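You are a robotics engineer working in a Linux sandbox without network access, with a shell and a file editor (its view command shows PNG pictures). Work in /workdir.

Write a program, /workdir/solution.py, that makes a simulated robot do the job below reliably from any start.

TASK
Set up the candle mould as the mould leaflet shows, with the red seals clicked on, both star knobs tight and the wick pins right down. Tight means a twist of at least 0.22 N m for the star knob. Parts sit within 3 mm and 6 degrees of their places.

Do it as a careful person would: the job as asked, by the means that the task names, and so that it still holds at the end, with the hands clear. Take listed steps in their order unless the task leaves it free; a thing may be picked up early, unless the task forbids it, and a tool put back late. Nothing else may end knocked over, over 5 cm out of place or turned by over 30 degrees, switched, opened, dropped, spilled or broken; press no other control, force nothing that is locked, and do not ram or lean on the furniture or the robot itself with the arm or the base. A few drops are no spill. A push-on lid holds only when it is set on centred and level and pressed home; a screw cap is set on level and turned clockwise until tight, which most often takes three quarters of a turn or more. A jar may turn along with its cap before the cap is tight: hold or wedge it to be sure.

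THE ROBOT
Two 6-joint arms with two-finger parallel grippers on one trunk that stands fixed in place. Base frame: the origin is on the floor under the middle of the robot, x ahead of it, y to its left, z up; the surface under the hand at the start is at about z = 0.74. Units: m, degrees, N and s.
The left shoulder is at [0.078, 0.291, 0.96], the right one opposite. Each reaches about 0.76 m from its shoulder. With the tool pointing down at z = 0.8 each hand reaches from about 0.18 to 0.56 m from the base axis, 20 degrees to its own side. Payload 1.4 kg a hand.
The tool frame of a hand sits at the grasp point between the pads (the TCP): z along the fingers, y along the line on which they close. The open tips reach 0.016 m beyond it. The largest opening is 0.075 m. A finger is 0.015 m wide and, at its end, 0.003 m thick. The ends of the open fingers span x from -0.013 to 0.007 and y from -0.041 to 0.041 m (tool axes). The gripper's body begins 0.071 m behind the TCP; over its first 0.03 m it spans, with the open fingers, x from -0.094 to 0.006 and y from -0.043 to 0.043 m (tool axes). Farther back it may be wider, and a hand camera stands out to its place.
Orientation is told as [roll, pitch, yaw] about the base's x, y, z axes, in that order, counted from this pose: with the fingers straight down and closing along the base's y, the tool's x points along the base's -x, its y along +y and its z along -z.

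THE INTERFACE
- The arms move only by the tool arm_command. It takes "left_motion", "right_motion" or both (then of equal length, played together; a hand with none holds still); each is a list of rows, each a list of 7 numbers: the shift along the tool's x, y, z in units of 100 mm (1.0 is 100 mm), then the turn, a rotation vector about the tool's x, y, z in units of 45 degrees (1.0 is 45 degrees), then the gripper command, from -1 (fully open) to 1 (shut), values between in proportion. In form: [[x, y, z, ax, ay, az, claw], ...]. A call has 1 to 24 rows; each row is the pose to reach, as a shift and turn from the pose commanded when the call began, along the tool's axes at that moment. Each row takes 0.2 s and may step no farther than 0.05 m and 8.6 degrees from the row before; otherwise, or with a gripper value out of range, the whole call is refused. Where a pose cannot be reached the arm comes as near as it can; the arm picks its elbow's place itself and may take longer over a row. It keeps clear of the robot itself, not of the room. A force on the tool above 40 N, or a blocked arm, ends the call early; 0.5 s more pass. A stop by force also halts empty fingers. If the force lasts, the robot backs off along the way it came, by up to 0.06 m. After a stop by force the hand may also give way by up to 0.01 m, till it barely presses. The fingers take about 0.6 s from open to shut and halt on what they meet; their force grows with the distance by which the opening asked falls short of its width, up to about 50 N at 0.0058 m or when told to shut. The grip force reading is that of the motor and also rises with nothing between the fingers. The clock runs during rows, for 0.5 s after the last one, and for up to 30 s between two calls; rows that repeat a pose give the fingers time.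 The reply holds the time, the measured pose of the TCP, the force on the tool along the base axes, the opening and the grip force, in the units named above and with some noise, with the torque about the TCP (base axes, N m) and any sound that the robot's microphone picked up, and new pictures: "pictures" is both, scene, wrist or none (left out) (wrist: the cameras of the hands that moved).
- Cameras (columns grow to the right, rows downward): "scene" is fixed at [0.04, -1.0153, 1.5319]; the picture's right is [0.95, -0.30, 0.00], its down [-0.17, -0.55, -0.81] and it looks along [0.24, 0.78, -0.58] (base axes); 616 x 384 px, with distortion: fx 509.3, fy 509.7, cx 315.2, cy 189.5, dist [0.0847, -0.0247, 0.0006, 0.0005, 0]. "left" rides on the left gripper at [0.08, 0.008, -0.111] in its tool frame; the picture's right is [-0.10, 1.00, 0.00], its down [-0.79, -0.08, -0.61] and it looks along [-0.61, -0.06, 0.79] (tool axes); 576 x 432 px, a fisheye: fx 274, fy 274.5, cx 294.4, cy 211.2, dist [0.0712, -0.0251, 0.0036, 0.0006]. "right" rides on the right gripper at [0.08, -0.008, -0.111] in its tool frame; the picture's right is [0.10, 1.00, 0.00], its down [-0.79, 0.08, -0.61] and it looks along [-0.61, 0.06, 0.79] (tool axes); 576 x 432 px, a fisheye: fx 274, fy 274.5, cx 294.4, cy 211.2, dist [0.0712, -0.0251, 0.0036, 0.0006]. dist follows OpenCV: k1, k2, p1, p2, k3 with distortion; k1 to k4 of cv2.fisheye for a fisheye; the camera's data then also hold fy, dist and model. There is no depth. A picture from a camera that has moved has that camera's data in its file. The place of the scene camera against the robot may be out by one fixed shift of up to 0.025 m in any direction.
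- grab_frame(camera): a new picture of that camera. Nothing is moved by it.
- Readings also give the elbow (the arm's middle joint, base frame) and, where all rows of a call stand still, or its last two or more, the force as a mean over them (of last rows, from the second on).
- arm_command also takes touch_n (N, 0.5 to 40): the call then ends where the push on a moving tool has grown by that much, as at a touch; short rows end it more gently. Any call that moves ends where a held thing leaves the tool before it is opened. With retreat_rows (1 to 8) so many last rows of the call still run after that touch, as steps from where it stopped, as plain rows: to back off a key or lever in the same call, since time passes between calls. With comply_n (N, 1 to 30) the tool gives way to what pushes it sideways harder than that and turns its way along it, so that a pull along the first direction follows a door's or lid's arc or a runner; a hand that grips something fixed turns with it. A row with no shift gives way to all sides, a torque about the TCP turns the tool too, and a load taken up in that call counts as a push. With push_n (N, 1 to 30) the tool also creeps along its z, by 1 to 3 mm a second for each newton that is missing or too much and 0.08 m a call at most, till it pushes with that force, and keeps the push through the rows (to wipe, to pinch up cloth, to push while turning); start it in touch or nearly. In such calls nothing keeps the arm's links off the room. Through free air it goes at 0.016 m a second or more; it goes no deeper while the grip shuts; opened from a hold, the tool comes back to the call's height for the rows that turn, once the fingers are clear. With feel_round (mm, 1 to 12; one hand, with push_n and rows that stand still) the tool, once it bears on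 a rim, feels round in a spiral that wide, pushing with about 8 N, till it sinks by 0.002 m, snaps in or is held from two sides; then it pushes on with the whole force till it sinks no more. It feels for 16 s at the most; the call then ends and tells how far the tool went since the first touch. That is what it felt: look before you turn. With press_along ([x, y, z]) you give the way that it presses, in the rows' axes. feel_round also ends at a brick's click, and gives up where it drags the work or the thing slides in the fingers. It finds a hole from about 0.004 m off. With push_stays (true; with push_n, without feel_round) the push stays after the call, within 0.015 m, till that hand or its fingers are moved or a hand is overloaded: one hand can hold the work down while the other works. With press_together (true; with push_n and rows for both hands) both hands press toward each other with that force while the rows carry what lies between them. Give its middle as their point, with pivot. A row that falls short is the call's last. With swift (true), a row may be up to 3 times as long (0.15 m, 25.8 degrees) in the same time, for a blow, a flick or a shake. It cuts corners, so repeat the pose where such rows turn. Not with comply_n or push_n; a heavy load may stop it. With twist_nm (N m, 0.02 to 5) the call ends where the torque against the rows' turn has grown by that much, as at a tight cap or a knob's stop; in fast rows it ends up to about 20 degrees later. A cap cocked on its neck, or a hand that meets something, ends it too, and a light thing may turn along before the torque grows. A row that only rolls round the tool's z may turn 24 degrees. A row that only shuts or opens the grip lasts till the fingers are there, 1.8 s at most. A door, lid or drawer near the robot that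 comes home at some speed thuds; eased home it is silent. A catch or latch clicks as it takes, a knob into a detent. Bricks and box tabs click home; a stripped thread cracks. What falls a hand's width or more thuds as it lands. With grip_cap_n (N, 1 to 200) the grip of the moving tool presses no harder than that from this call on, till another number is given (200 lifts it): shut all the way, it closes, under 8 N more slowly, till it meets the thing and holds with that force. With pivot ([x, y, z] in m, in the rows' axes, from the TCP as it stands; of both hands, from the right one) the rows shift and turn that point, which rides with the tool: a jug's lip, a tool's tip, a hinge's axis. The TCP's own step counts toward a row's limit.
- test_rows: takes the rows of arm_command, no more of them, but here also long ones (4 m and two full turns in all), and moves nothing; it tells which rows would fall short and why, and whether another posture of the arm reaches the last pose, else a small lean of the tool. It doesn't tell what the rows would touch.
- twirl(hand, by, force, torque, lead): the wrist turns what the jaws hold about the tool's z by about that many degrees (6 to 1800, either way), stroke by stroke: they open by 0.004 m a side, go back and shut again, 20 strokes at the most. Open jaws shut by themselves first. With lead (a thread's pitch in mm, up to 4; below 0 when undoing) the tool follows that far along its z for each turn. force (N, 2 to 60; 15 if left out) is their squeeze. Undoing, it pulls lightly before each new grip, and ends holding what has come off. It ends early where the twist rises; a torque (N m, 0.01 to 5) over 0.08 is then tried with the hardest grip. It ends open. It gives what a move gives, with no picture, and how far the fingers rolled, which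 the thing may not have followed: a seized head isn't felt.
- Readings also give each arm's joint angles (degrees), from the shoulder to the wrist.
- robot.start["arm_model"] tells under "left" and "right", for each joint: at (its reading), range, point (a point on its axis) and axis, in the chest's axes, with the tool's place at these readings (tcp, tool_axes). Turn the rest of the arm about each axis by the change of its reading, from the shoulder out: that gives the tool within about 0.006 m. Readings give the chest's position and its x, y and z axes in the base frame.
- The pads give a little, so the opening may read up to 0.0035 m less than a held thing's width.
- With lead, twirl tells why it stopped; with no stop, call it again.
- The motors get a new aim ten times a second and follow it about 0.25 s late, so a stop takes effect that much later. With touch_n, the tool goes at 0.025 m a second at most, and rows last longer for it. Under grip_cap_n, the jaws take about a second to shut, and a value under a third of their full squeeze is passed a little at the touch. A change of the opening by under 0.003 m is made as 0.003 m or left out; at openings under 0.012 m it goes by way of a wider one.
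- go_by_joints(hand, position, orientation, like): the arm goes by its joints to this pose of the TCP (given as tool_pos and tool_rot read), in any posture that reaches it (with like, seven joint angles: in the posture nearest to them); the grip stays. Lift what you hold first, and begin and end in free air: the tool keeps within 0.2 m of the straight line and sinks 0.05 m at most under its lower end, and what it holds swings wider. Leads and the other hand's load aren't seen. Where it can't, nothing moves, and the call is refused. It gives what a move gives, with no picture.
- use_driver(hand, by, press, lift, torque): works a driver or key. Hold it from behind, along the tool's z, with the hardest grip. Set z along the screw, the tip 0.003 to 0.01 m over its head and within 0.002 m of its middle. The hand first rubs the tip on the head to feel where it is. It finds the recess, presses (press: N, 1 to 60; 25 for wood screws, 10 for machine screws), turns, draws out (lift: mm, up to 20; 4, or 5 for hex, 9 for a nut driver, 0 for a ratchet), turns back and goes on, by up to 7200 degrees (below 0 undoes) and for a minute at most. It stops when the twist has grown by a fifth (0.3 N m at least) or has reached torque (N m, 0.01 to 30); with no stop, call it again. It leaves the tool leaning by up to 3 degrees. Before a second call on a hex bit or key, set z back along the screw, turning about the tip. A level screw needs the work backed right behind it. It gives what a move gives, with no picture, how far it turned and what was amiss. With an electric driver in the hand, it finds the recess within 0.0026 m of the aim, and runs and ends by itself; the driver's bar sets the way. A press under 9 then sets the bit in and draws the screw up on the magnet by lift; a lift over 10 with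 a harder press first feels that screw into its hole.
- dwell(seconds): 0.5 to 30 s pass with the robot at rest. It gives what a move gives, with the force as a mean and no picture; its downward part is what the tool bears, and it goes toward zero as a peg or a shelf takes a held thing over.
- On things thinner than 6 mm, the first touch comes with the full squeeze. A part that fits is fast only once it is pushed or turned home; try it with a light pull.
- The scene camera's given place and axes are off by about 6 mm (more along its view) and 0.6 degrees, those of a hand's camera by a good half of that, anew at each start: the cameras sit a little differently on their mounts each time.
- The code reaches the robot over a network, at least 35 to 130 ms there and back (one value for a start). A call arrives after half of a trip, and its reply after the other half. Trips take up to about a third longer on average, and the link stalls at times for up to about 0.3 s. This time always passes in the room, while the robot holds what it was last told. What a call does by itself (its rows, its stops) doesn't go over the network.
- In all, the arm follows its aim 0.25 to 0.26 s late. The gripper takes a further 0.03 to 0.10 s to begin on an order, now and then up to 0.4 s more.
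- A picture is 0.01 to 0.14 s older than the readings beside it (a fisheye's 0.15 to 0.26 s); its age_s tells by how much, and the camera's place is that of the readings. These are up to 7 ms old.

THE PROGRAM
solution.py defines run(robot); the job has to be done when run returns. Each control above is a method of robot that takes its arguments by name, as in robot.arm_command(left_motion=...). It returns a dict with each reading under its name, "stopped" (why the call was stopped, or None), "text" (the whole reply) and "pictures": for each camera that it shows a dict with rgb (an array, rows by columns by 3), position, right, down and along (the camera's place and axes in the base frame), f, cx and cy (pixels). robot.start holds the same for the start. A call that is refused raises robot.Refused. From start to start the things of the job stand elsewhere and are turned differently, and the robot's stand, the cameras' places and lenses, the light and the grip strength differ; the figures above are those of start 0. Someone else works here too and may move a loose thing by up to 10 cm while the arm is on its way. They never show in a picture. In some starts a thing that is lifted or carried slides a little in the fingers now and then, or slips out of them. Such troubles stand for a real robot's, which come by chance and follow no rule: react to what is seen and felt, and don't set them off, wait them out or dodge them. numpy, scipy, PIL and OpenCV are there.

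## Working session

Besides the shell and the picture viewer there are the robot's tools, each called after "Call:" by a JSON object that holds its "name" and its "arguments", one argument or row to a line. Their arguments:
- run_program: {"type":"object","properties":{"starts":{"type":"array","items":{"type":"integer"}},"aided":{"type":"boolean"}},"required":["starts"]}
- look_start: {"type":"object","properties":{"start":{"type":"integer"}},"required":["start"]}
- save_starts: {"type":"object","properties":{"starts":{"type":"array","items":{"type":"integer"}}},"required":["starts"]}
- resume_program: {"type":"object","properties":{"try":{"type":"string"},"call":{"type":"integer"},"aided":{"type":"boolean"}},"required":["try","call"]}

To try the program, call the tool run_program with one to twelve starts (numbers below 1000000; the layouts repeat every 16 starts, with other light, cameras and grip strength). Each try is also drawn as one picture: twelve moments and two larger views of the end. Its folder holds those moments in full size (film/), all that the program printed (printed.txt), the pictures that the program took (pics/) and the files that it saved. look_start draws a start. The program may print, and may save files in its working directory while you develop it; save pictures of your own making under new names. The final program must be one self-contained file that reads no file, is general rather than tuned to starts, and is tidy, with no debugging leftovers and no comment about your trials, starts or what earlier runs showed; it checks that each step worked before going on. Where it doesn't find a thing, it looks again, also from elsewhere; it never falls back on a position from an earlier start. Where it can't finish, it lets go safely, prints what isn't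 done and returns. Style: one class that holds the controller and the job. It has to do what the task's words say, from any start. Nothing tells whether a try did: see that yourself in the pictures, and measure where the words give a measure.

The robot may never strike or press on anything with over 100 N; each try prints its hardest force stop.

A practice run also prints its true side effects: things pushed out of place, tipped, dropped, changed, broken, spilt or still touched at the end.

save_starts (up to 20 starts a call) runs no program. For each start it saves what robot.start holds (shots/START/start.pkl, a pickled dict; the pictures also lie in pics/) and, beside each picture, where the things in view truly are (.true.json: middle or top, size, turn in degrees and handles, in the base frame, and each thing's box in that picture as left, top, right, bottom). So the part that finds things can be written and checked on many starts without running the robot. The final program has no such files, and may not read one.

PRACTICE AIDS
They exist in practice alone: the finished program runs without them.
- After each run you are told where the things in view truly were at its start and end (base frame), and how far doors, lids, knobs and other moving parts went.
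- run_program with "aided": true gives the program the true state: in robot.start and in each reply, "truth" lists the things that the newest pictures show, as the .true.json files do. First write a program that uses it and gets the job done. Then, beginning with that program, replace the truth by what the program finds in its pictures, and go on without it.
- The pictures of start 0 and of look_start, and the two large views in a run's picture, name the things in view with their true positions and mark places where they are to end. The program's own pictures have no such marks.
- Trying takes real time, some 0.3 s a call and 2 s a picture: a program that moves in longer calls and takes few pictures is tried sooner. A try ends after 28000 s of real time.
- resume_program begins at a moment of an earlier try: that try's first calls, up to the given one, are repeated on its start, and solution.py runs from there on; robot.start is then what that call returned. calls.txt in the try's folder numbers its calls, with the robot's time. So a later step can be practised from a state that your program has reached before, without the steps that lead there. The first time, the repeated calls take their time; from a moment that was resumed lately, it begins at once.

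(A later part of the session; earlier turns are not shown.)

```bash
cd /workdir; sed -n 460,901p src/c_job.py
```

```text
    def known(self, shape):
        return [part for part in self.parts if part.shape is shape]

    def missing(self, shape):
        return (1 if shape is STAND else len(shape.places)) - len(self.known(shape))

    def vacant(self, shape):
        seated = [part.pose for part in self.known(shape) if not part.loose]
        return [place for place in shape.places if all(abs(T[1, 3] - place[1, 3]) > 20 * MM for T in seated)]

    def find(self, views, shape, area):
        """Add the missing parts of a shape to those known, as far as the views show them."""
        if shape is PIN:
            guesses = [stand.pose @ flat(0, y * MM, PIN.rest) for stand in self.known(STAND) for y in (-23.5, 23.5)]
        else:
            guesses = search(views, shape.face, area, 4)
        if shape is next((other for other in ORDER if self.vacant(other)), None):
            guesses += self.vacant(shape)
        fits = [self.measure(views, shape, guess, spread(4, 2, 0.3, 8)) for guess in guesses]
        if self.doubt and self.doubt.shape is shape:
            fits.append(self.measure(views, shape, self.doubt.pose, spread(4, 4, 5, 8), None, WIDE))
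        if shape.fallen and self.oriented:
            taken = np.vstack([self.clutter, *map(core, self.known(shape))])
            spots = [spot for spot in search(views, shape.fallen.face, area, 16)
                     if distance(taken, spot[:3, 3]).min(initial=1) > 10 * MM]
            fits += [self.measure(views, shape, guess, spread(5, 5, 4, 10), None, WIDE)
                     for spot in spots[:4] for guess in fallen_poses(shape, spot)]
        for found in sorted(fits, key=lambda found: (0.5 - found.score) * found.seen):
            new = Record(shape=shape, pose=found.pose, loose=True)
            apart = all(np.linalg.norm(core(part) - core(new)) > (28 if part.shape is shape is SEAL else 18) * MM
                        for part in self.parts if part.loose or part.shape is shape)
            refuted = sum(np.linalg.norm(spot - core(new)) < 12 * MM for spot in self.empty_spots)
            if self.missing(shape) and apart and found.score > 0.5 + 0.07 * refuted and found.seen > 40:
                self.parts.append(new)

    def follow(self, views, part):
        """Measure a loose part anew; False if the views show that it is not where it was."""
        sigma = spread(3, 1 if on_table(part) else 2, 0.3 if on_table(part) and not toppled(part) else 3, 4)
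        found = self.measure(views, part.shape, settled(part), sigma, part, WIDE)
        if found.score > 0.45 and found.seen > 20:
            part.pose = found.pose
        return found.score > 0.45 or found.seen <= 20

    def review(self, views, spot):
        """Forget the part in doubt and the loose parts near the spot that have left their places; find the missing."""
        gone = [part for part in self.parts if part.loose and (
            part is self.doubt or distance(core(part), spot) < 0.15 and not self.follow(views, part))]
        self.parts = [part for part in self.parts if not any(part is other for other in gone)]
        for shape in (STAND, *ORDER):
            if self.missing(shape):
                self.find(views, shape, WORK_AREA + spot[1] * np.array([0, 0, 1, 1]))

    def survey(self):
        """Calibrate both arms against the mould where it stands, and find the loose parts."""
        self.parts = [part for part in self.parts if not part.loose]
        views = self.tour("right") + self.tour("left")
        self.review(views, np.zeros(3))
        self.clutter, self.oriented, self.doubt = find_clutter(views, self.parts), True, None

    def seek(self, shape, spot):
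        """Look from several sides at the spot, then at others, till all parts of the shape are known.

        A part that turns up far from where the hand looks stays in doubt, for a closer look.
        """
        known = self.known(shape)
        for target in [spot * (1, 1, 0), *sorted(AROUND, key=lambda other: np.linalg.norm(other - spot))]:
            hand = min(SIDE, key=lambda hand: np.linalg.norm(target - self.shoulder(hand)))
            self.make_way(hand)
            self.grip(hand, OPEN)
            views = []
            for T in [self.viewpoint(hand, target, swing * DEG) for swing in (-55, 0, 55)]:
                if T is not None:
                    self.travel(hand, T)
                    views.append(self.look(hand))
            if views:
                self.review(views, target)
            if not self.missing(shape):
                new = [part for part in self.known(shape) if not any(part is other for other in known)]
                self.doubt = next((part for part in new if distance(core(part), target) > 0.07), None)
                return
        raise LookupError(f"a {shape.name} is not to be found")

    # ------------------------------------------------------------ taking and bringing

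    def holds(self, hand):
        squeezed = self.now[hand + "_gripper_width"] > 2 * MM and self.now[hand + "_finger_force"] > 5
        return squeezed and self.arms[hand].load is not None

    def fit_load(self, view):
        """Fit the held part where it was gripped; if that fits badly, also where it may have slid to."""
        arm, others = self.arms[view.hand], self.blockers(None)
        shape = squashed(SEAL, view.width) if arm.load.shape is SEAL else arm.load.shape
        pads, gripped = view.tool @ pose(PAD), view.tool @ arm.gripped
        sigma = np.array([1.5 * MM, 0.6 * MM, 1.5 * MM, 0.7 * DEG, 2 * DEG, 1 * DEG])
        found = best_fit(fit([view], shape, gripped, sigma, pads, reaches, others, view.tool @ arm.held)
                         for reaches in (WIDE, NEAR))
        if found.score > 0.6:
            return found
        guesses = [shifted(turned(gripped, swing * pads[:3, 1], pads[:3, 3]), -drop * Z) for drop, swing in SLIDES]
        slid = best_fit(fit([view], shape, guess, 2 * sigma, pads, WIDE, others) for guess in guesses)
        if slid.score < max(0.55, found.score + 0.2):
            return found
        arm.gripped, arm.tip = inverse(view.tool) @ slid.pose, None
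        return slid

    def measure_load(self, view, afresh=True):
        """Measure how the part sits in the fingers. A pin's tip is sought afresh only well above its hole."""
        arm = self.arms[view.hand]
        shape, view.held = arm.load.shape, []
        found = self.fit_load(view)
        if found.score < 0.33 or not self.holds(view.hand):
            raise RuntimeError(f"the {shape.name} does not show in the fingers")
        if shape is PIN:
            if arm.tip is not None:
                found.pose = pin_toward(view, found.pose, arm.tip)
            tip = find_pin_tip(view, found.pose) if afresh else None
            if tip is not None:
                arm.tip, found.pose = tip, pin_toward(view, found.pose, tip)
        arm.held = inverse(view.tool) @ found.pose
        self.place_view(view)

    def take(self, pick):
        """Pick the part up as planned."""
        hand, arm, part, shape = pick.hand, self.arms[pick.hand], pick.part, pick.part.shape
        self.doubt, part.pose = part, pick.pose
        self.make_way(hand)
        self.travel(hand, self.ascent(hand, shifted(pick.tools[0], 30 * MM * Z), self.bulk(opening(shape)))[-1])
        self.grip(hand, self.span(hand, pick.tools[0], part))
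        for _ in range(2):
            if not self.follow([self.look(hand)], part):
                self.empty_spots.append(core(part))
                raise RuntimeError(f"the {shape.name} is not where it was")
            T = displacement(part, pick.pose) @ pick.tools[0]
            if self.ease(hand, T) < -1 * DEG:
                raise RuntimeError(f"the {shape.name} is out of this grasp's reach")
            self.catch_up(hand)
            self.go(hand, *self.descent(hand, shifted(T, (reach_down(part, T) + 12 * MM) * Z)), step=20 * MM)
        self.go(hand, shifted(T, 4 * MM * Z), step=5 * MM, touch_n=12)
        self.catch_up(hand)
        self.go(hand, T, step=2 * MM)
        if not 0.7 * shape.width < self.grip(hand, 0, grip_cap_n=SQUEEZE) < shape.width + 3 * MM:
            raise RuntimeError(f"the fingers missed the {shape.name}")
        arm.load, arm.tip = part, None
        arm.gripped = arm.held = inverse(self.tool(hand)) @ settled(part) @ pose(axes=turn(pick.roll * Y))
        self.go(hand, shifted(T, (shape.rise if on_table(part) or toppled(part) else shape.gap) * Z), step=6 * MM)
        if not toppled(part):
            self.measure_load(self.look(hand))

    def descent(self, hand, T):
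        """The way straight down to T from the hand's height."""
        arm = self.arms[hand]
        path = self.ascent(hand, T, self.bulk(arm.width))[::-1]
        return [P for P in path if P is not None and P[2, 3] < self.tool(hand)[2, 3] - 10 * MM] + [T]

    def bring(self, hand, goal):
        """Press the held part into its goal, anew if it catches; gives the goal as the part is turned."""
        arm, shape = self.arms[hand], self.arms[hand].load.shape
        best = self.best_turn(hand, arm.load, goal, arm.held, True)
        if best.cost == np.inf:
            raise RuntimeError(f"the {shape.name} sits too far askew in the fingers")
        goal = best.pose
        near, high = (shifted(goal, (shape.gap + more) * Z) for more in (0, OVERSHOOT))
        self.travel(hand, high @ inverse(arm.held))
        for _ in range(3 * RETRIES if shape is PIN or shape is SEAL else RETRIES):
            self.line_up(hand, high, 1.5 * MM if shape is PIN else np.inf, True)
            self.steer(hand, near)
            self.line_up(hand, near, 0.7 * MM, False)
            if self.seat(hand, goal):
                return goal
            self.go(hand, high @ inverse(arm.held), step=5 * MM)
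        raise RuntimeError(f"the {shape.name} does not go into its place")

    def seat(self, hand, goal):
        """Lower the held part and press it home; False if it catches on the way, or if a seal doesn't click."""
        shape, self.clicked = self.arms[hand].load.shape, False
        if all(self.lower(hand, shifted(goal, -2 * MM * Z), 5) > shape.proud + 2 * MM for _ in range(2)):
            return False
        if shape is PIN:
            self.thread(hand, goal)
        self.press(hand, shape.push, 12 if shape is SEAL else 6)
        return self.clicked or shape is not SEAL

    def thread(self, hand, goal):
        """Dab the pin's tip round the hole in its seal till it sinks in."""
        for swing in DABS:
            if (self.load_pose(hand) - goal)[2, 3] > 1.4 * MM:
                place = turned(goal, swing, apply(goal, PIN.low * Z))
                self.steer(hand, shifted(place, 7 * MM * Z))
                self.lower(hand, shifted(place, -2 * MM * Z), 5)

    def steer(self, hand, place):
        self.catch_up(hand)
        self.go(hand, place @ inverse(self.arms[hand].held), step=3 * MM)

    def line_up(self, hand, place, within, afresh):
        """Look and correct till the held part is at the place."""
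        arm = self.arms[hand]
        for attempt in range(5):
            if attempt:
                self.steer(hand, place)
            view = self.look(hand)
            self.take_bearing(view)
            self.measure_load(view, afresh)
            miss = untwist(inverse(place) @ view.tool @ arm.held)
            if np.linalg.norm(miss[3:5]) > 12 * DEG:
                raise RuntimeError(f"the {arm.load.shape.name} has turned in the fingers")
            if max(np.linalg.norm(miss[:2]), abs(miss[2]) / 4, np.abs(miss[3:]).max() * 0.07) < within:
                return

    def load_pose(self, hand):
        return self.tool(hand) @ self.arms[hand].held

    def lower(self, hand, place, force, step=3 * MM):
        """Lower the held part to the place, or till it meets the force; gives how far above the place it is."""
        self.move(hand, [place @ inverse(self.arms[hand].held)], step=step, touch_n=force)
        return (self.load_pose(hand) - place)[2, 3]

    def release(self, hand):
        """Let go without pressing, and rise till the fingers are clear of the part."""
        arm = self.arms[hand]
        for _ in range(6):
            force = self.now[hand + "_wrist_force"][2]
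            if force > 8:
                self.command(hand, [shifted(arm.aim, (force - 4) / 2 * MM * Z)])
        part = arm.load
        part.pose, arm.load = self.load_pose(hand), None
        self.grip(hand, self.span(hand, self.tool(hand), part))
        T = self.tool(hand)
        self.go(hand, shifted(T, (reach_down(part, T) + 16 * MM) * Z), step=10 * MM)
        arm.aim = self.reading(hand)
        return part

    def touch_down(self, hand, T):
        """Lower the held part onto the table, toward the tool pose T; a pin is left free to turn in the fingers."""
        arm = self.arms[hand]
        depth = self.lowest(T, self.bulk(0, arm.load.shape, arm.held))
        self.travel(hand, shifted(T, (20 * MM - depth) * Z))
        if arm.load.shape is PIN:
            self.grip(hand, 0, grip_cap_n=PINCH)
        self.catch_up(hand)
        for _ in range(2):
            self.move(hand, [shifted(T, -3 * MM * Z)], step=3 * MM, touch_n=4)

    def put_down(self, hand, best=None):
        """Set the held part down: as planned, else at a free place, else where it was taken from."""
        arm = self.arms[hand]
        if best is None or best.cost == np.inf:
            best = self.landing(hand, PIN.pitches[1:] if arm.load.shape is PIN else arm.load.shape.pitches)
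        self.touch_down(hand, best.tools[0] if best.cost < np.inf else arm.load.pose @ inverse(arm.held))
        self.release(hand)

    def swivel(self, hand, start, end):
        """Stand the held pin on its tip, and turn the hand about the pin's head from one tool pose to the other."""
        arm = self.arms[hand]
        self.touch_down(hand, start)
        pin, T = self.load_pose(hand), self.tool(hand)
        self.go(hand, shifted(end, (T - start)[:3, 3]), push_n=3, press_along=(T[:3, :3].T @ -Z).tolist())
        self.grip(hand, 0, grip_cap_n=SQUEEZE)
        T = self.tool(hand)
        arm.gripped = arm.held = inverse(T) @ shifted(pin, apply(T @ arm.held - pin, PIN.core))
        self.go(hand, shifted(T, 25 * MM * Z), step=6 * MM)
        self.measure_load(self.look(hand))

    def check(self, hand, part, goal):
        """See that the part sits at its goal; a second look is from a little higher."""
        limits = np.array([2.5, 2.5, 2 if part.shape is PIN else 3]) * MM
        for _ in range(2):
            view = self.look(hand)
            self.take_bearing(view)
            found = self.measure([view], part.shape, goal, spread(0.6, 3, 2, 2), part, WIDE[1:])
            miss = np.abs(apply(found.pose - goal, part.shape.core))
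            if found.score > 0.4 and (miss < limits).all() and slant(found.pose) < 4.5 * DEG:
                part.pose, part.loose = goal, False
                return
            higher = self.leaned(hand, shifted(view.tool, 20 * MM * Z))
            if higher is not None:
                self.move(hand, [higher])
        if part.loose:
            part.pose = found.pose
        raise RuntimeError(f"the {part.shape.name} does not sit right")

    # ------------------------------------------------------------ the star knobs

    def sweep(self, hand, tilt, knob):
        """The longest run of tool poses, clockwise round the post, through which the hand can turn the knob."""
        bulk, points = self.bulk(opening(KNOB)), self.obstacles(without=knob)
        poses = [knob.pose @ flat(0, 0, 4 * MM, -yaw) @ grasp(KNOB, tilt) for yaw in np.arange(0, 360, 7.5) * DEG]
        free = [self.ease(hand, T) > 4 * DEG and self.room(T, bulk, points) > 3 * MM for T in poses]
        runs = [[T for _, T in run] for ok, run in groupby(zip(free * 2, poses * 2), key=lambda pair: pair[0]) if ok]
        longest = max(runs, key=len, default=[])
        return longest[max(0, len(longest) - STROKE) // 2:][:STROKE]

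    def fit_knob(self, knob):
        """Screw the knob down stroke by stroke, with the hand and grasp that give the longest strokes."""
        goal = knob.pose = flat(*knob.pose[:2, 3], KNOB_DOWN)
        sweeps = {(other, tilt): self.sweep(other, tilt * DEG, knob) for other in SIDE for tilt in TILTS}
        hand, tilt = max(sweeps, key=lambda key: len(sweeps[key]) - key[1] / 4 - 2 * self.arms[key[0]].parked)
        arc, above = sweeps[hand, tilt], 30 * MM * Z
        if len(arc) < 5:
            raise RuntimeError("no hand has room to turn the star knob")
        self.make_way(hand)
        self.travel(hand, shifted(arc[0], above))
        self.grip(hand, opening(KNOB))
        self.take_bearing(self.look(hand))
        self.catch_up(hand)
        self.go(hand, arc[0], step=5 * MM)
        down = tight = False
        for _ in range(STROKE * 20 // len(arc)):
            if self.grip(hand, 0, grip_cap_n=SQUEEZE if down else 35) < KNOB.width - 10 * MM:
                raise RuntimeError("the fingers missed the star knob")
            if down:
                tight = self.tighten(hand, arc)
            down = not down and not self.move(hand, arc[1:], twist_nm=0.2)
            self.grip(hand, opening(KNOB))
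            if tight:
                break
            at = np.argmin([np.linalg.norm(T - self.tool(hand)) for T in arc])
            self.go(hand, *arc[at::-1])
        self.go(hand, shifted(self.tool(hand), above), step=10 * MM)
        if not tight:
            raise RuntimeError("the star knob does not come tight")
        self.check(hand, knob, goal)
        self.tight.append(knob)

    def tighten(self, hand, arc):
        """Turn on in small steps while the twist is read; True if the knob has borne enough."""
        torques, borne = [0.0], 0.0
        for T in [blend(A, B, share) for A, B in zip(arc[:8], arc[1:]) for share in (0.5, 1)]:
            self.go(hand, T, T)
            torques.append(self.now[hand + "_ft_torque"][2])
            borne = max(borne, min(torques[-2:]))
            if borne > TWIST_AIM:
                break
        return borne > TWIST_ENOUGH

    # ------------------------------------------------------------ the job

    def fit_part(self, hand, goal):
        goal = self.bring(hand, goal)
        self.check(hand, self.release(hand), goal)
        self.doubt = None

    def install(self, shape):
        """Put one part of this kind in its place, or to where it can be grasped better."""
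        plan = self.plan(shape, self.vacant(shape))
        if plan.cost < np.inf:
            self.take(plan.pick)
            self.fit_part(plan.pick.hand, plan.goal)
        elif step := self.detour(plan.part, plan.goal):
            hand = step.pick.hand
            self.take(step.pick)
            best = self.best_turn(hand, step.part, step.goal, self.arms[hand].held, True)
            self.put_down(hand, best if shape is not PIN else None)
        else:
            self.make_room(plan.part)

    def turn_over(self, part):
        """Set a fallen part down nearer to upright. A pin can't stand, so it is righted in the fingers and fitted."""
        pick = self.pick_fallen(part)
        if pick.cost == np.inf:
            return self.make_room(part)
        self.take(pick)
        if part.shape is PIN and (best := self.landing(pick.hand, [0])).cost < np.inf:
            self.swivel(pick.hand, *best.tools)
            return self.fit_part(pick.hand, self.vacant(PIN)[0])
        return self.put_down(pick.hand)

    def make_room(self, part):
        """Move the nearest loose part away from one that no hand can get at."""
        others = [other for other in self.parts if other.loose and other is not part and other.shape.name in MOVABLE]
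        gaps = [distance(apply(other.pose, other.shape.points), core(part)).min() for other in others]
        for other in [others[i] for i in np.argsort(gaps) if gaps[i] < 0.1]:
            picks = [self.pick_fallen(other)] if toppled(other) else self.ways(other, settled(other)).values()
            pick = min(picks, key=lambda pick: pick.cost)
            if pick.cost < np.inf:
                self.take(pick)
                return self.put_down(pick.hand)
        raise LookupError(f"no hand can get at the {part.shape.name}")

    def free_hands(self):
        """Set down what a hand still holds, and open the fingers."""
        for hand, arm in self.arms.items():
            if self.holds(hand):
                self.put_down(hand)
            elif arm.load:
                arm.load.pose, arm.load = flat(*self.tool(hand)[:2, 3]), None
            if arm.width == 0:
                self.grip(hand, min(self.now[hand + "_gripper_width"] + 16 * MM, OPEN))

    def advance(self):
        """Take the next step that the state of the job calls for."""
        shape = next((shape for shape in ORDER if self.vacant(shape)), None)
        loose = [part for part in self.known(shape) if part.loose]
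        if not self.oriented:
            self.survey()
        elif self.doubt:
            self.seek(self.doubt.shape, core(self.doubt))
        elif not self.vacant(KNOB) and len(self.tight) < len(POSTS):
            self.fit_knob(self.known(KNOB)[len(self.tight)])
        elif self.missing(shape):
            self.seek(shape, np.zeros(3))
        elif all(map(toppled, loose)):
            self.turn_over(loose[0])
        else:
            self.install(shape)

    def undone(self):
        counts = [(len(self.vacant(shape)), f"{shape.name} to fit") for shape in ORDER]
        counts.append((len(POSTS) - len(self.tight), "star knob to tighten"))
        return ", ".join(f"{count} x {what}" for count, what in counts if count)

    def withdraw(self):
        """Let go of everything, and take both hands out of the way."""
        self.free_hands()
        for hand, arm in self.arms.items():
            if not arm.parked:
                self.park(hand)

    def run(self):
        states = []
        while self.undone() and states.count(self.undone()) < PATIENCE:
            states.append(self.undone())
            try:
                self.free_hands()
                self.advance()
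            except RuntimeError as trouble:
                print(f"Trying again: {trouble}.")
            except LookupError as trouble:
                print(f"Giving up: {trouble}.")
                break
        for _ in range(RETRIES):
            try:
                self.withdraw()
                break
            except RuntimeError as trouble:
                print(f"While withdrawing: {trouble}.")
        print(f"Not done: {self.undone()}." if self.undone() else "The candle mould is set up.")


def run(robot):
    CandleMould(robot).run()
```

```bash
cd /workdir; cat dev/harness.py dev/at.py dev/sh.sh dev/pics.py dev/ed.py; ls runs
```

```text
# ================= dev harness (never part of the final file)
import pickle as _pk, os as _os, traceback as _tb, time as _time
REPLAY = None
_LOG, _TXT, _FITS, _JOB = [], [], [], []
def _say(*a): _TXT.append(' '.join(str(x) for x in a))
def _f(a, k=1, n=1): return '[' + ' '.join(f'{x*k:.{n}f}' for x in np.ravel(a)) + ']'
def _six(T): u = untwist(T); return _f(u[:3], 1e3) + _f(u[3:], 1 / DEG)
def _load(folder):
    L = _pk.load(open(folder + '/log.pkl', 'rb'))
    for n, k, o in L:
        for c, p in (o.get('pictures') or {}).items():
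            if 'png' in p: p['rgb'] = cv2.imdecode(p['png'], 1)
    return L
_STATES = {}
def _shapes(): return {s.name: s for s in (BASE, SEAL, TUBE, PLATE, KNOB, BAR, PIN, STAND)}
class _P(_pk.Pickler):
    def persistent_id(s, o): return o.name if isinstance(o, Record) and hasattr(o, 'edges') else None
class _U(_pk.Unpickler):
    def persistent_load(s, n): return _shapes()[n]
import io as _io
def _snap(j):
    b = _io.BytesIO(); _P(b).dump({k: v for k, v in vars(j).items() if k not in ('robot', 'now')}); _STATES[len(_LOG) - 1] = b.getvalue(); _say('   SNAP', len(_LOG) - 1)
def _restore(j, folder, n): j.empty_spots = []; vars(j).update(_U(_io.BytesIO(_pk.load(open(f'/workdir/runs/{folder}/states.pkl', 'rb'))[n])).load())
class _Done(BaseException): pass
class _Robot:
    def __init__(s, robot, old=()):
        s.r, s.old, s.base = robot, list(old), np.zeros(3); s.Refused = getattr(robot, 'Refused', Exception)
        s.start = s.old[0][2] if s.old else robot.start; s.keep('start', {}, s.start)
    def keep(s, name, k, o):
        o2 = dict(o); o2['pictures'] = {}
        for c, p in (o.get('pictures') or {}).items():
            p['n'] = len(_LOG); q = {a: b for a, b in p.items() if a != 'rgb'}
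            if s.r is not None and 'png' not in q: q['png'] = cv2.imencode('.png', p['rgb'], [cv2.IMWRITE_PNG_COMPRESSION, 1])[1]
            o2['pictures'][c] = q
        _LOG.append((name, k, o2))
    def __getattr__(s, name):
        def call(**k):
            i = len(_LOG)
            if i < len(s.old):
                o = s.old[i][2]
                if s.old[i][0] != name: _say('DIVERGED', i, name, s.old[i][0]); raise _Done()
            elif s.r is None: raise _Done()
            else: o = getattr(s.r, name)(**k)
            s.keep(name, k, o)
            h = k.get('hand') or ('left' if 'left_motion' in k else 'right')
            if h + '_tool_pos' in o and _JOB:
                j = _JOB[0]; keep = j.now; j.now = o; T = j.tool(h); a = j.arms[h]; j.now = keep
                extra = [l for l in o['text'].split('\n') if l and not l.startswith(('left_', 'right_', 'chest', 'clock', 'left joints allow', 'right joints allow'))]
                opts = {a: (np.round(b, 2).tolist() if not isinstance(b, str) else b) for a, b in k.items() if 'motion' not in a and a not in ('hand', 'pictures')}
                ry = Rotation.from_matrix(T[:3, :3] @ DOWN).as_euler('ZYX')
                _say(f"#{i} {o['clock']:.0f}s {h[0]} {name[:5]}{len(k.get(h + '_motion', []))}{'P' if o.get('pictures') else ''}", opts or '', _f(T[:3, 3], 1e3), _f(ry, 1 / DEG, 0),
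                     ('load' + _six(T @ a.held)) if a.load else '', 'F', _f(o[h + '_wrist_force'], 1, 0), _f(o[h + '_ft_torque'], 1, 2), f"w{o[h + '_gripper_width'] * 1e3:.1f} {o[h + '_finger_force']:.0f}N", o['stopped'] or '', ' | '.join(extra)[:300])
                if o.get('truth'):
                    for t in o['truth']:
                        if t['name'] == 'mould base': s.base = np.array([*t['centre'][:2], .74])
                    for t in o['truth']:
                        if a.load and a.load.shape.name in t['name'] and np.linalg.norm(np.array(t['centre']) - s.base - T[:3, 3]) < .1:
                            _say('      true', t['name'], _f(np.array(t['centre']) - s.base, 1e3, 0), t['yaw'], t['tilt'], 'foot', round(t['foot_top_z'][0] * 1e3 - 740))
            return o
        return call
_mv, _fit, _run = make_view, fit, run
def make_view(picture, hand, width):
    v = _mv(picture, hand, width); v.n = picture.get('n'); v.rgb = picture['rgb']; return v
def fit(views, shape, guess, sigma, about=None, reaches=(5, 3, 2, 1.5), others=(), start=None):
    r = _fit(views, shape, guess, sigma, about, reaches, others, start)
    _FITS.append(Record(views=[Record(**vars(v)) for v in views], shape=shape, r=r, others=others, guess=guess)) if _KEEP else None
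    d = r.pose[:3, 3] - guess[:3, 3]
    _say(f'   fit{len(_FITS) - 1 if _KEEP else ""} {shape.name} v{[v.n for v in views]} s{r.score:.2f}/{r.seen} b{r.blur:.1f}', _six(r.pose), 'd', _f(d, 1e3), _f(untwist(r.pose @ inverse(guess))[3:], 1 / DEG))
    return r
_KEEP = _TRUTH = False
def _wrap(name):
    f = getattr(CandleMould, name)
    def g(s, *a, **k):
        if name == '__init__': _JOB[:] = []
        else: _say('>>', name, *[x.shape.name if hasattr(x, 'loose') else x.name if hasattr(x, 'name') else x for x in a if isinstance(x, str) or hasattr(x, 'loose') or hasattr(x, 'edges')])
        if name in ('plan', 'bring', 'line_up', 'seek', 'turn_over', 'swivel') or name.startswith('fit_'): _snap(s)
        if name == '__init__' and REPLAY:
            s.robot, s.now, s.oriented, s.doubt, s.clicked = a[0], a[0].start, True, None, False; _JOB.append(s)
            _restore(s, *REPLAY); return globals().get('RESUMED', lambda s: 0)(s)
        try: r = f(s, *a, **k)
        except (RuntimeError, LookupError) as e: _say('!!', name, e); raise
        if name == '__init__': _JOB.append(s)
        if name == 'line_up': _say('   lined', _six(s.load_pose(a[0])))
        if name == 'plan': _say('   plan', f'cost {r.cost:.0f}', *((r.pick.hand, 'tilt', 180 - round(slant(r.pick.tools[0]) / DEG)) if r.pick.cost < np.inf else ()), 'from', _f(r.part.pose[:2, 3], 1e3, 0), 'to', _f(r.goal[:2, 3], 1e3, 0))
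        if name in ('pick_fallen', 'landing'): _say('   plan', name, f'cost {r.cost:.0f}', *((r.hand, round(getattr(r, 'pitch', 0) / DEG), *[_f(T[:3, 3], 1e3, 0) + _f(Rotation.from_matrix(T[:3, :3] @ DOWN).as_euler('ZYX'), 1 / DEG, 0) for T in r.tools]) if r.cost < np.inf else ()))
        if name == 'seek':
            for p in s.known(a[0]): _say('   plan found', p.loose, _f(core(p), 1e3, 0), f'slant {slant(p.pose) / DEG:.0f} az {np.arctan2(p.pose[1, 2], p.pose[0, 2]) / DEG:.0f}')
        if name == 'survey':
            for p in s.parts: _say('   part', p.shape.name, _six(p.pose))
            for h, a in s.arms.items(): _say('   arm', h, len(a.sights), _f(a.errors[6:12], 1 / DEG), _f(a.errors[12:15], 1e3), _six(a.eye @ inverse(a.mount)))
        return r
    setattr(CandleMould, name, g)
for _n in list(vars(CandleMould)):
    if _n in ('__init__', 'survey', 'plan', 'take', 'bring', 'release', 'seek', 'install', 'line_up', 'put_down', 'detour', 'review', 'thread', 'turn_over', 'swivel', 'pick_fallen', 'landing', 'make_room') or _n.startswith(('fit_', 'tighten', 'recover', 'relay', 'check')): _wrap(_n)
def run(robot):
    t = _time.process_time()
    try:
        if REPLAY:
            _LOG.extend([('old', {}, {})] * REPLAY[1]); _say('RESUME', REPLAY)
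        _run(_Robot(robot))
    except _Done: pass
    except Exception: print(_tb.format_exc()[-300:]); _say(_tb.format_exc())
    finally:
        _say('cpu', _time.process_time() - t)
        _pk.dump(_LOG, open('log.pkl', 'wb')); _pk.dump(_STATES, open('states.pkl', 'wb')); open('log.txt', 'w').write('\n'.join(_TXT) + '\n')
# at(run, n): job state from the last snapshot before call n, and the view of call n
import sys;sys.path.insert(0,'/workdir/dev')
from rp import *
import rp
_C={}
def at(run,n,snap=None):
    if run not in _C: _C[run]=(_pk_load(run,'log'),_pk_load(run,'states'))
    L,S=_C[run];j=object.__new__(CandleMould);rp._restore(j,run,snap or max(k for k in S if k<=n));j.now=L[n][2]
    return j,view_of(j,L,n)
def _pk_load(run,f):
    import pickle;return pickle.load(open(f'/workdir/runs/{run}/{f}.pkl','rb'))
def view_of(j,L,n):
    o=L[n][2];keep=getattr(j,"now",None);j.now=o;h=next(c for c in o['pictures'] if c!='scene');p=o['pictures'][h];p['rgb']=cv2.imdecode(p['png'],1);p['n']=n
    v=make_view(p,h,o[h+'_gripper_width']);v.angles=joints(h,j.reading(h));j.now=keep;return j.place_view(v)
def log_of(run): return _C[run][0]
def ov(v,shape,r,others=(),size=400): return overlay(Record(views=[v],shape=shape,r=r,others=others),0,size)
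def sheet(t,cols=3,out='/workdir/v/a.png'):
    t=list(t)
    while len(t)%cols: t.append(0*t[0])
    cv2.imwrite(out,np.vstack([np.hstack(t[i:i+cols]) for i in range(0,len(t),cols)]))
six=rp._six
def state(run,n):
    if run not in _C: _C.clear();_C[run]=(_pk_load(run,'log'),_pk_load(run,'states'))
    L,S=_C[run];j=object.__new__(CandleMould);j.oriented,j.doubt=True,None;rp._restore(j,run,max(k for k in S if k<=n));j.now=L[n][2]
    for a in j.arms.values(): a.local=np.eye(4)
    return j,L
def pics_after(L,n,k=3):
    ns=[i for i in range(n,len(L)) if L[i][2].get('pictures')];ns=[i for i in ns if i+1 not in ns];return ns[:k]
def true_of(L,n,name):
    b=[q for o in L for q in (o[2].get('truth') or []) if q['name']=='mould base'][0]
    return [(np.round((np.array(q['centre'])-[*b['centre'][:2],.74])*1e3).tolist(),q['yaw'],q['tilt']) for q in L[n][2].get('truth') or [] if name in q['name']]
#!/bin/bash
# sh.sh RUN from to : compact log between two calls
awk -v a=$2 -v b=$3 '/^#/{n=substr($1,2)+0} n>=a&&n<=b&&!/SNAP/' /workdir/runs/$1/log.txt | sed -e "s/arm_c/c/; s/  */ /g; s/mould //; s/, 'press_along[^]]*]//; s/stopped in row \([0-9]*\) ([a-z]* hand): the /STOP\1 /; s/; the commanded.*//; s/stops so far.*//; s/ as much as was asked//" | cut -c1-${4:-185}
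# pics.py RUN n0 k [cols] : the k first pictures from call n0 on
import sys;sys.path.insert(0,'/workdir/dev')
import pickle,cv2,numpy as np
L=pickle.load(open(f'/workdir/runs/{sys.argv[1]}/log.pkl','rb'));t=[]
if ',' in sys.argv[2]: ns=eval(sys.argv[2])
else:
    ns=[i for i in range(int(sys.argv[2]),len(L)) if L[i][2].get('pictures')];ns=[i for i in ns if i+1 not in ns][:int(sys.argv[3])]
for n in ns:
    p=next(p for c,p in L[n][2]['pictures'].items() if c!='scene');im=cv2.imdecode(p['png'],1)[...,::-1].copy();cv2.putText(im,str(n),(4,20),0,.7,(0,255,255),2);t.append(im)
c=min(len(t),3)
while len(t)%c: t.append(0*t[0])
cv2.imwrite('/workdir/v/a.png',np.vstack([np.hstack(t[i:i+c]) for i in range(0,len(t),c)]))
# tiny edit helpers:  from ed import *;  sub('c_job', old, new);  cut('c_job', first_marker, next_marker, new)
import glob
def path(f): return (glob.glob(f'/workdir/src/{f}*.py') or [f'/workdir/dev/{f}.py'])[0]
def sub(f,old,new):
    s=open(path(f)).read();assert s.count(old)==1,(s.count(old),old);open(path(f),'w').write(s.replace(old,new))
def cut(f,a,b,new):
    s=open(path(f)).read();assert s.count(a)==1,(s.count(a),a);i=s.index(a);j=s.index(b,i+1) if b else len(s);open(path(f),'w').write(s[:i]+new+s[j:])
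002_start4
003_start0
004_start0
004_start4
004_start7
004_start9
005_start0
006_start0
007_start0
008_start0
009_start0
010_start0
011_start0
012_start0
013_start0
014_start0
015_start0
015_start5
016_start3
017_start3
018_start5
019_start5
020_start5
021_start5
022_start16
022_start18
022_start31
023_start17
023_start18
023_start19
023_start20
023_start22
023_start31
024_start21
024_start23
024_start24
024_start25
024_start26
024_start27
024_start28
024_start29
024_start30
024_start33
024_start34
024_start36
025_start23
025_start25
025_start34
026_start37
026_start40
026_start42
026_start44
027_start45
027_start46
027_start47
027_start48
028_start49
028_start50
028_start51
028_start52
028_start53
028_start54
028_start55
028_start56
028_start57
028_start58
028_start59
028_start60
```

```bash
cd /workdir; dev/sh.sh 028_start52 485 530 220 | grep -v "^ *fit" | head -80
```

```text
#485 993s r c6 {'touch_n': 5} [-14.6 28.3 159.6] [-0 -29 1] load[-10.3 28.6 31.1][-0.0 1.7 0.1] F [-3 -0 1] [0.03 -0.16 -0.04] w12.5 57N STOP2 force on the tool changed by
 true wick pin [-14 30 97] -78.0 7 foot 31
#486 998s r c23 [-8.5 30.1 274.2] [-0 -31 1] load[0.1 31.2 145.9][0.4 -0.2 0.1] F [-2 -2 -1] [0.01 -0.01 -0.02] w12.5 57N 
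 true wick pin [-5 31 211] -78.0 5 foot 146
>> line_up right
#487 999s r c1P [-8.4 30.1 274.3] [-0 -31 1] load[0.2 31.2 146.0][0.4 -0.2 0.1] F [-1 -1 -2] [-0.01 -0.01 0.02] w12.5 57N 
 true wick pin [-5 31 212] -78.0 5 foot 146
>> fit_load
#488 1000s r c1 [-8.3 30.0 274.7] [-0 -31 1] load[0.5 30.4 146.5][0.1 -0.3 -0.0] F [-1 -0 0] [0.01 -0.02 0.01] w12.5 57N 
 true wick pin [-5 30 212] -78.0 5 foot 147
#489 1001s r c1P [-8.4 30.1 274.7] [-0 -31 1] load[0.4 30.5 146.5][0.1 -0.3 -0.0] F [-0 -1 0] [0.03 -0.02 0.00] w12.5 57N 
 true wick pin [-5 30 212] -78.0 5 foot 147
>> fit_load
 lined [0.8 29.8 146.5][0.1 -0.3 -0.1]
#490 1002s r c4 [-8.9 29.0 263.9] [-0 -30 1] load[-1.0 29.1 135.6][-0.0 0.1 -0.1] F [1 1 1] [0.01 0.03 0.03] w12.5 57N 
 true wick pin [-6 29 201] -78.0 5 foot 136
>> line_up right
#491 1003s r c1P [-8.9 28.9 263.8] [-0 -30 1] load[-1.2 29.0 135.5][-0.0 0.2 -0.1] F [1 1 0] [-0.02 0.04 0.01] w12.5 57N 
 true wick pin [-7 29 201] -78.0 5 foot 136
>> fit_load
#492 1004s r c1 [-9.3 29.3 263.4] [-0 -30 1] load[-1.6 29.4 135.1][-0.1 0.2 -0.1] F [-2 -0 -1] [0.02 0.03 -0.01] w12.5 57N 
 true wick pin [-6 29 200] -78.0 5 foot 135
#493 1005s r c1P [-9.3 29.3 263.5] [-0 -30 1] load[-1.6 29.4 135.2][-0.1 0.2 -0.1] F [-1 -1 -0] [0.02 0.02 -0.04] w12.5 57N 
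 true wick pin [-6 29 200] -78.0 5 foot 135
>> fit_load
#494 1006s r c1 [-7.8 29.8 264.6] [-0 -30 1] load[0.1 30.1 136.3][-0.0 0.1 0.0] F [-2 -1 -2] [0.00 0.00 0.02] w12.5 57N 
 true wick pin [-5 30 201] -78.0 5 foot 136
#495 1007s r c1P [-7.7 29.9 264.7] [-0 -30 1] load[0.5 30.2 136.4][-0.0 -0.0 0.0] F [-1 -2 -1] [0.02 0.03 -0.01] w12.5 57N 
 true wick pin [-5 30 201] -78.0 5 foot 136
>> fit_load
 lined [0.4 29.7 136.1][-0.0 -0.0 -0.1]
#496 1012s r c24 {'touch_n': 5} [-11.8 28.5 192.7] [-0 -29 0] load[-5.7 28.1 64.4][-0.3 0.9 -0.1] F [-1 -0 2] [-0.01 0.07 0.00] w12.5 57N 
 true wick pin [-10 29 130] -78.0 6 foot 65
#497 1016s r c16 {'touch_n': 5} [-14.8 28.1 159.9] [-0 -29 0] load[-10.3 27.6 31.5][-0.4 1.6 -0.0] F [-2 0 1] [0.03 -0.15 0.00] w12.5 56N STOP13 force on the tool changed by
 true wick pin [-14 29 97] -78.0 7 foot 32
#498 1017s r c6 {'touch_n': 5} [-14.8 28.2 159.8] [0 -29 0] load[-10.3 27.7 31.4][-0.4 1.6 0.1] F [-1 -0 1] [0.04 -0.16 0.01] w12.5 57N STOP3 force on the tool changed by
 true wick pin [-14 29 97] -78.0 7 foot 32
#499 1022s r c23 [-8.4 28.7 274.4] [-0 -31 1] load[0.8 29.4 146.2][0.2 -0.5 -0.2] F [1 0 1] [-0.02 0.01 -0.03] w12.5 57N 
 true wick pin [-5 31 212] -78.0 5 foot 146
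>> line_up right
#500 1023s r c1P [-8.6 29.2 274.6] [-0 -31 1] load[0.6 29.9 146.4][0.2 -0.5 -0.1] F [0 -0 1] [-0.01 -0.02 0.04] w12.5 58N 
 true wick pin [-5 31 212] -78.0 5 foot 146
>> fit_load
 lined [0.7 30.8 146.4][0.2 -0.5 0.1]
#501 1024s r c4 [-9.7 29.0 263.7] [-0 -30 1] load[-1.6 29.3 135.5][-0.0 -0.0 0.0] F [1 1 1] [-0.03 -0.01 0.00] w12.5 57N 
 true wick pin [-7 30 201] -78.0 5 foot 135
>> line_up right
#502 1025s r c1P [-9.8 28.9 263.6] [-0 -30 1] load[-1.7 29.2 135.4][-0.0 -0.0 0.0] F [0 1 1] [0.02 0.00 0.00] w12.5 57N 
 true wick pin [-7 30 201] -78.0 5 foot 135
>> fit_load
#503 1026s r c1 [-9.1 30.0 264.5] [-0 -30 1] load[-0.7 30.2 136.2][-0.0 -0.1 -0.0] F [-1 -1 -0] [0.05 -0.01 -0.01] w12.5 57N 
 true wick pin [-6 31 202] -78.0 5 foot 136
#504 1027s r c1P [-9.0 30.0 264.5] [-0 -30 1] load[-0.6 30.2 136.2][-0.0 -0.1 -0.0] F [-2 -1 -1] [0.03 -0.01 -0.01] w12.5 57N 
 true wick pin [-6 31 202] -78.0 5 foot 136
>> fit_load
 lined [-0.5 30.3 136.2][-0.0 -0.1 0.0]
#505 1033s r c24 {'touch_n': 5} [-12.1 29.5 194.3] [0 -30 1] load[-5.3 29.5 66.0][-0.1 0.6 0.2] F [-1 0 0] [-0.02 0.04 0.01] w12.5 57N 
 true wick pin [-10 29 132] -78.0 6 foot 66
#506 1036s r c16 {'touch_n': 5} [-14.9 28.8 160.0] [-0 -29 1] load[-9.9 28.9 31.5][-0.1 1.4 0.2] F [-0 0 -0] [-0.02 -0.14 0.02] w12.5 57N STOP13 force on the tool changed by
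 true wick pin [-14 29 97] -78.0 7 foot 32
#507 1037s r c6 {'touch_n': 5} [-14.9 28.7 159.8] [-0 -29 1] load[-9.9 28.9 31.3][-0.1 1.4 0.2] F [-3 -1 1] [-0.01 -0.18 -0.01] w12.5 57N STOP3 force on the tool changed by
 true wick pin [-14 29 97] -78.0 7 foot 32
#508 1042s r c23 [-7.9 30.3 274.4] [-0 -31 1] load[1.6 31.6 146.2][0.5 -0.6 0.0] F [-2 -0 -2] [0.02 -0.02 -0.03] w12.5 57N 
 true wick pin [-5 32 212] -78.0 5 foot 146
>> line_up right
#509 1043s r c1P [-7.9 30.3 274.4] [-0 -31 1] load[1.6 31.6 146.2][0.5 -0.6 0.0] F [-1 0 -0] [0.01 -0.01 0.01] w12.5 57N 
 true wick pin [-5 31 212] -78.0 5 foot 146
>> fit_load
#510 1044s r c1 [-8.4 29.9 274.0] [-0 -30 1] load[0.0 29.9 145.7][-0.1 -0.1 0.0] F [-2 -2 -2] [0.01 -0.04 0.01] w12.5 58N 
 true wick pin [-5 29 211] -78.0 5 foot 146
#511 1045s r c1P [-8.4 29.8 274.1] [-0 -30 1] load[0.0 29.8 145.8][-0.1 -0.1 0.0] F [-2 -0 -2] [0.01 -0.01 0.03] w12.5 58N 
 true wick pin [-5 29 211] -78.0 5 foot 146
>> fit_load
#512 1046s r c1 [-8.4 29.8 274.2] [-0 -30 1] load[-0.1 29.5 146.0][-0.3 -0.1 -0.1] F [-0 -1 -1] [0.02 -0.02 -0.01] w12.5 57N 
 true wick pin [-6 30 211] -78.0 5 foot 146
#513 1047s r c1P [-8.4 29.8 274.2] [-0 -30 1] load[-0.1 29.5 146.0][-0.3 -0.1 -0.1] F [-1 -0 1] [0.03 -0.01 0.00] w12.5 57N 
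 true wick pin [-6 30 211] -78.0 5 foot 146
>> fit_load
 lined [0.0 29.2 146.0][-0.2 -0.1 -0.0]
#514 1048s r c4 [-10.0 28.7 263.3] [-0 -30 0] load[-2.8 28.1 135.1][-0.4 0.4 -0.1] F [2 1 1] [0.01 0.04 0.01] w12.5 56N 
```

```bash
cd /workdir; cat dev/t1.py; cat dev/rp.py; python3 dev/pics.py 028_start52 490 6
```

```text
import sys;sys.path.insert(0,'/workdir/dev')
from at import *
t=[]
for n in (504,513):
    j,v=at('028_start52',n,None);j2=at('028_start52',n+5)[0];a=j2.arms['right'];im=v.rgb[...,::-1].copy()
    im=cv2.resize(im[20:300,160:440],None,fx=2.5,fy=2.5,interpolation=cv2.INTER_CUBIC)
    cv2.circle(im,tuple(np.int32((a.tip-(160,20)+.5)*2.5)),8,(255,0,255),1);t.append(im);print(a.tip)
sheet(t,2)
# offline replay: from rp import *; replay('005_start0'); show(fit numbers)
import sys
exec(''.join(open('/workdir/'+f).read() for f in('src/a_geo.py','src/b_shapes.py','src/c_job.py','dev/harness.py')))
np.set_printoptions(precision=2,suppress=True,linewidth=200)
def replay(folder,upto=None):
    global _KEEP
    _KEEP=True;_LOG.clear();_TXT.clear();_FITS.clear()
    L=_load('/workdir/runs/'+folder)
    try: _run(_Robot(None,L[:upto+1] if upto else L))
    except _Done: pass
    except RuntimeError as e: print('RuntimeError',e)
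    open('/workdir/v/replay.txt','w').write('\n'.join(_TXT)+'\n');return _JOB[0]
def overlay(F,i=0,size=520,pad=25):
    v=F.views[i];e=visible_edges(v,F.shape,F.r.pose,F.others);u=project(v,apply(inverse(v.camera)@F.r.pose,e[:,:3] if len(e) else F.shape.points))
    c=(u.min(0)+u.max(0))/2;h=(u.max(0)-u.min(0)).max()/2+pad;s=size/(2*h)
    im=cv2.warpAffine(v.rgb[...,::-1],np.array([[s,0,size/2-s*c[0]],[0,s,size/2-s*c[1]]]),(size,size),flags=cv2.INTER_CUBIC)
    if len(e):
        q,n,w=match_edges(v,inverse(v.camera)@F.r.pose,e,1.5);good=(abs(((u-q)*n).sum(1))<.9)&(w>.5)
        for p,g in zip(u,good): cv2.circle(im,tuple(np.round((p-c)*s+size/2).astype(int)),1,(255,255,0) if g else (255,0,255),-1)
    cv2.putText(im,f'{v.n} {F.shape.name} {F.r.score:.2f}',(4,16),0,.55,(0,255,255),1);return im
def show(nums,cols=3,size=520,out='/workdir/v/a.png'):
    t=[overlay(_FITS[n],0,size) if np.isscalar(n) else overlay(_FITS[n[0]],n[1],size) for n in nums]
    while len(t)%cols: t.append(0*t[0])
    cv2.imwrite(out,np.vstack([np.hstack(t[i:i+cols]) for i in range(0,len(t),cols)]))
def fits(): return _FITS
if __name__=='__main__':
    replay(sys.argv[1],int(sys.argv[2]) if len(sys.argv)>2 else None)
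    if len(sys.argv)>3: show(eval(sys.argv[3]))
```

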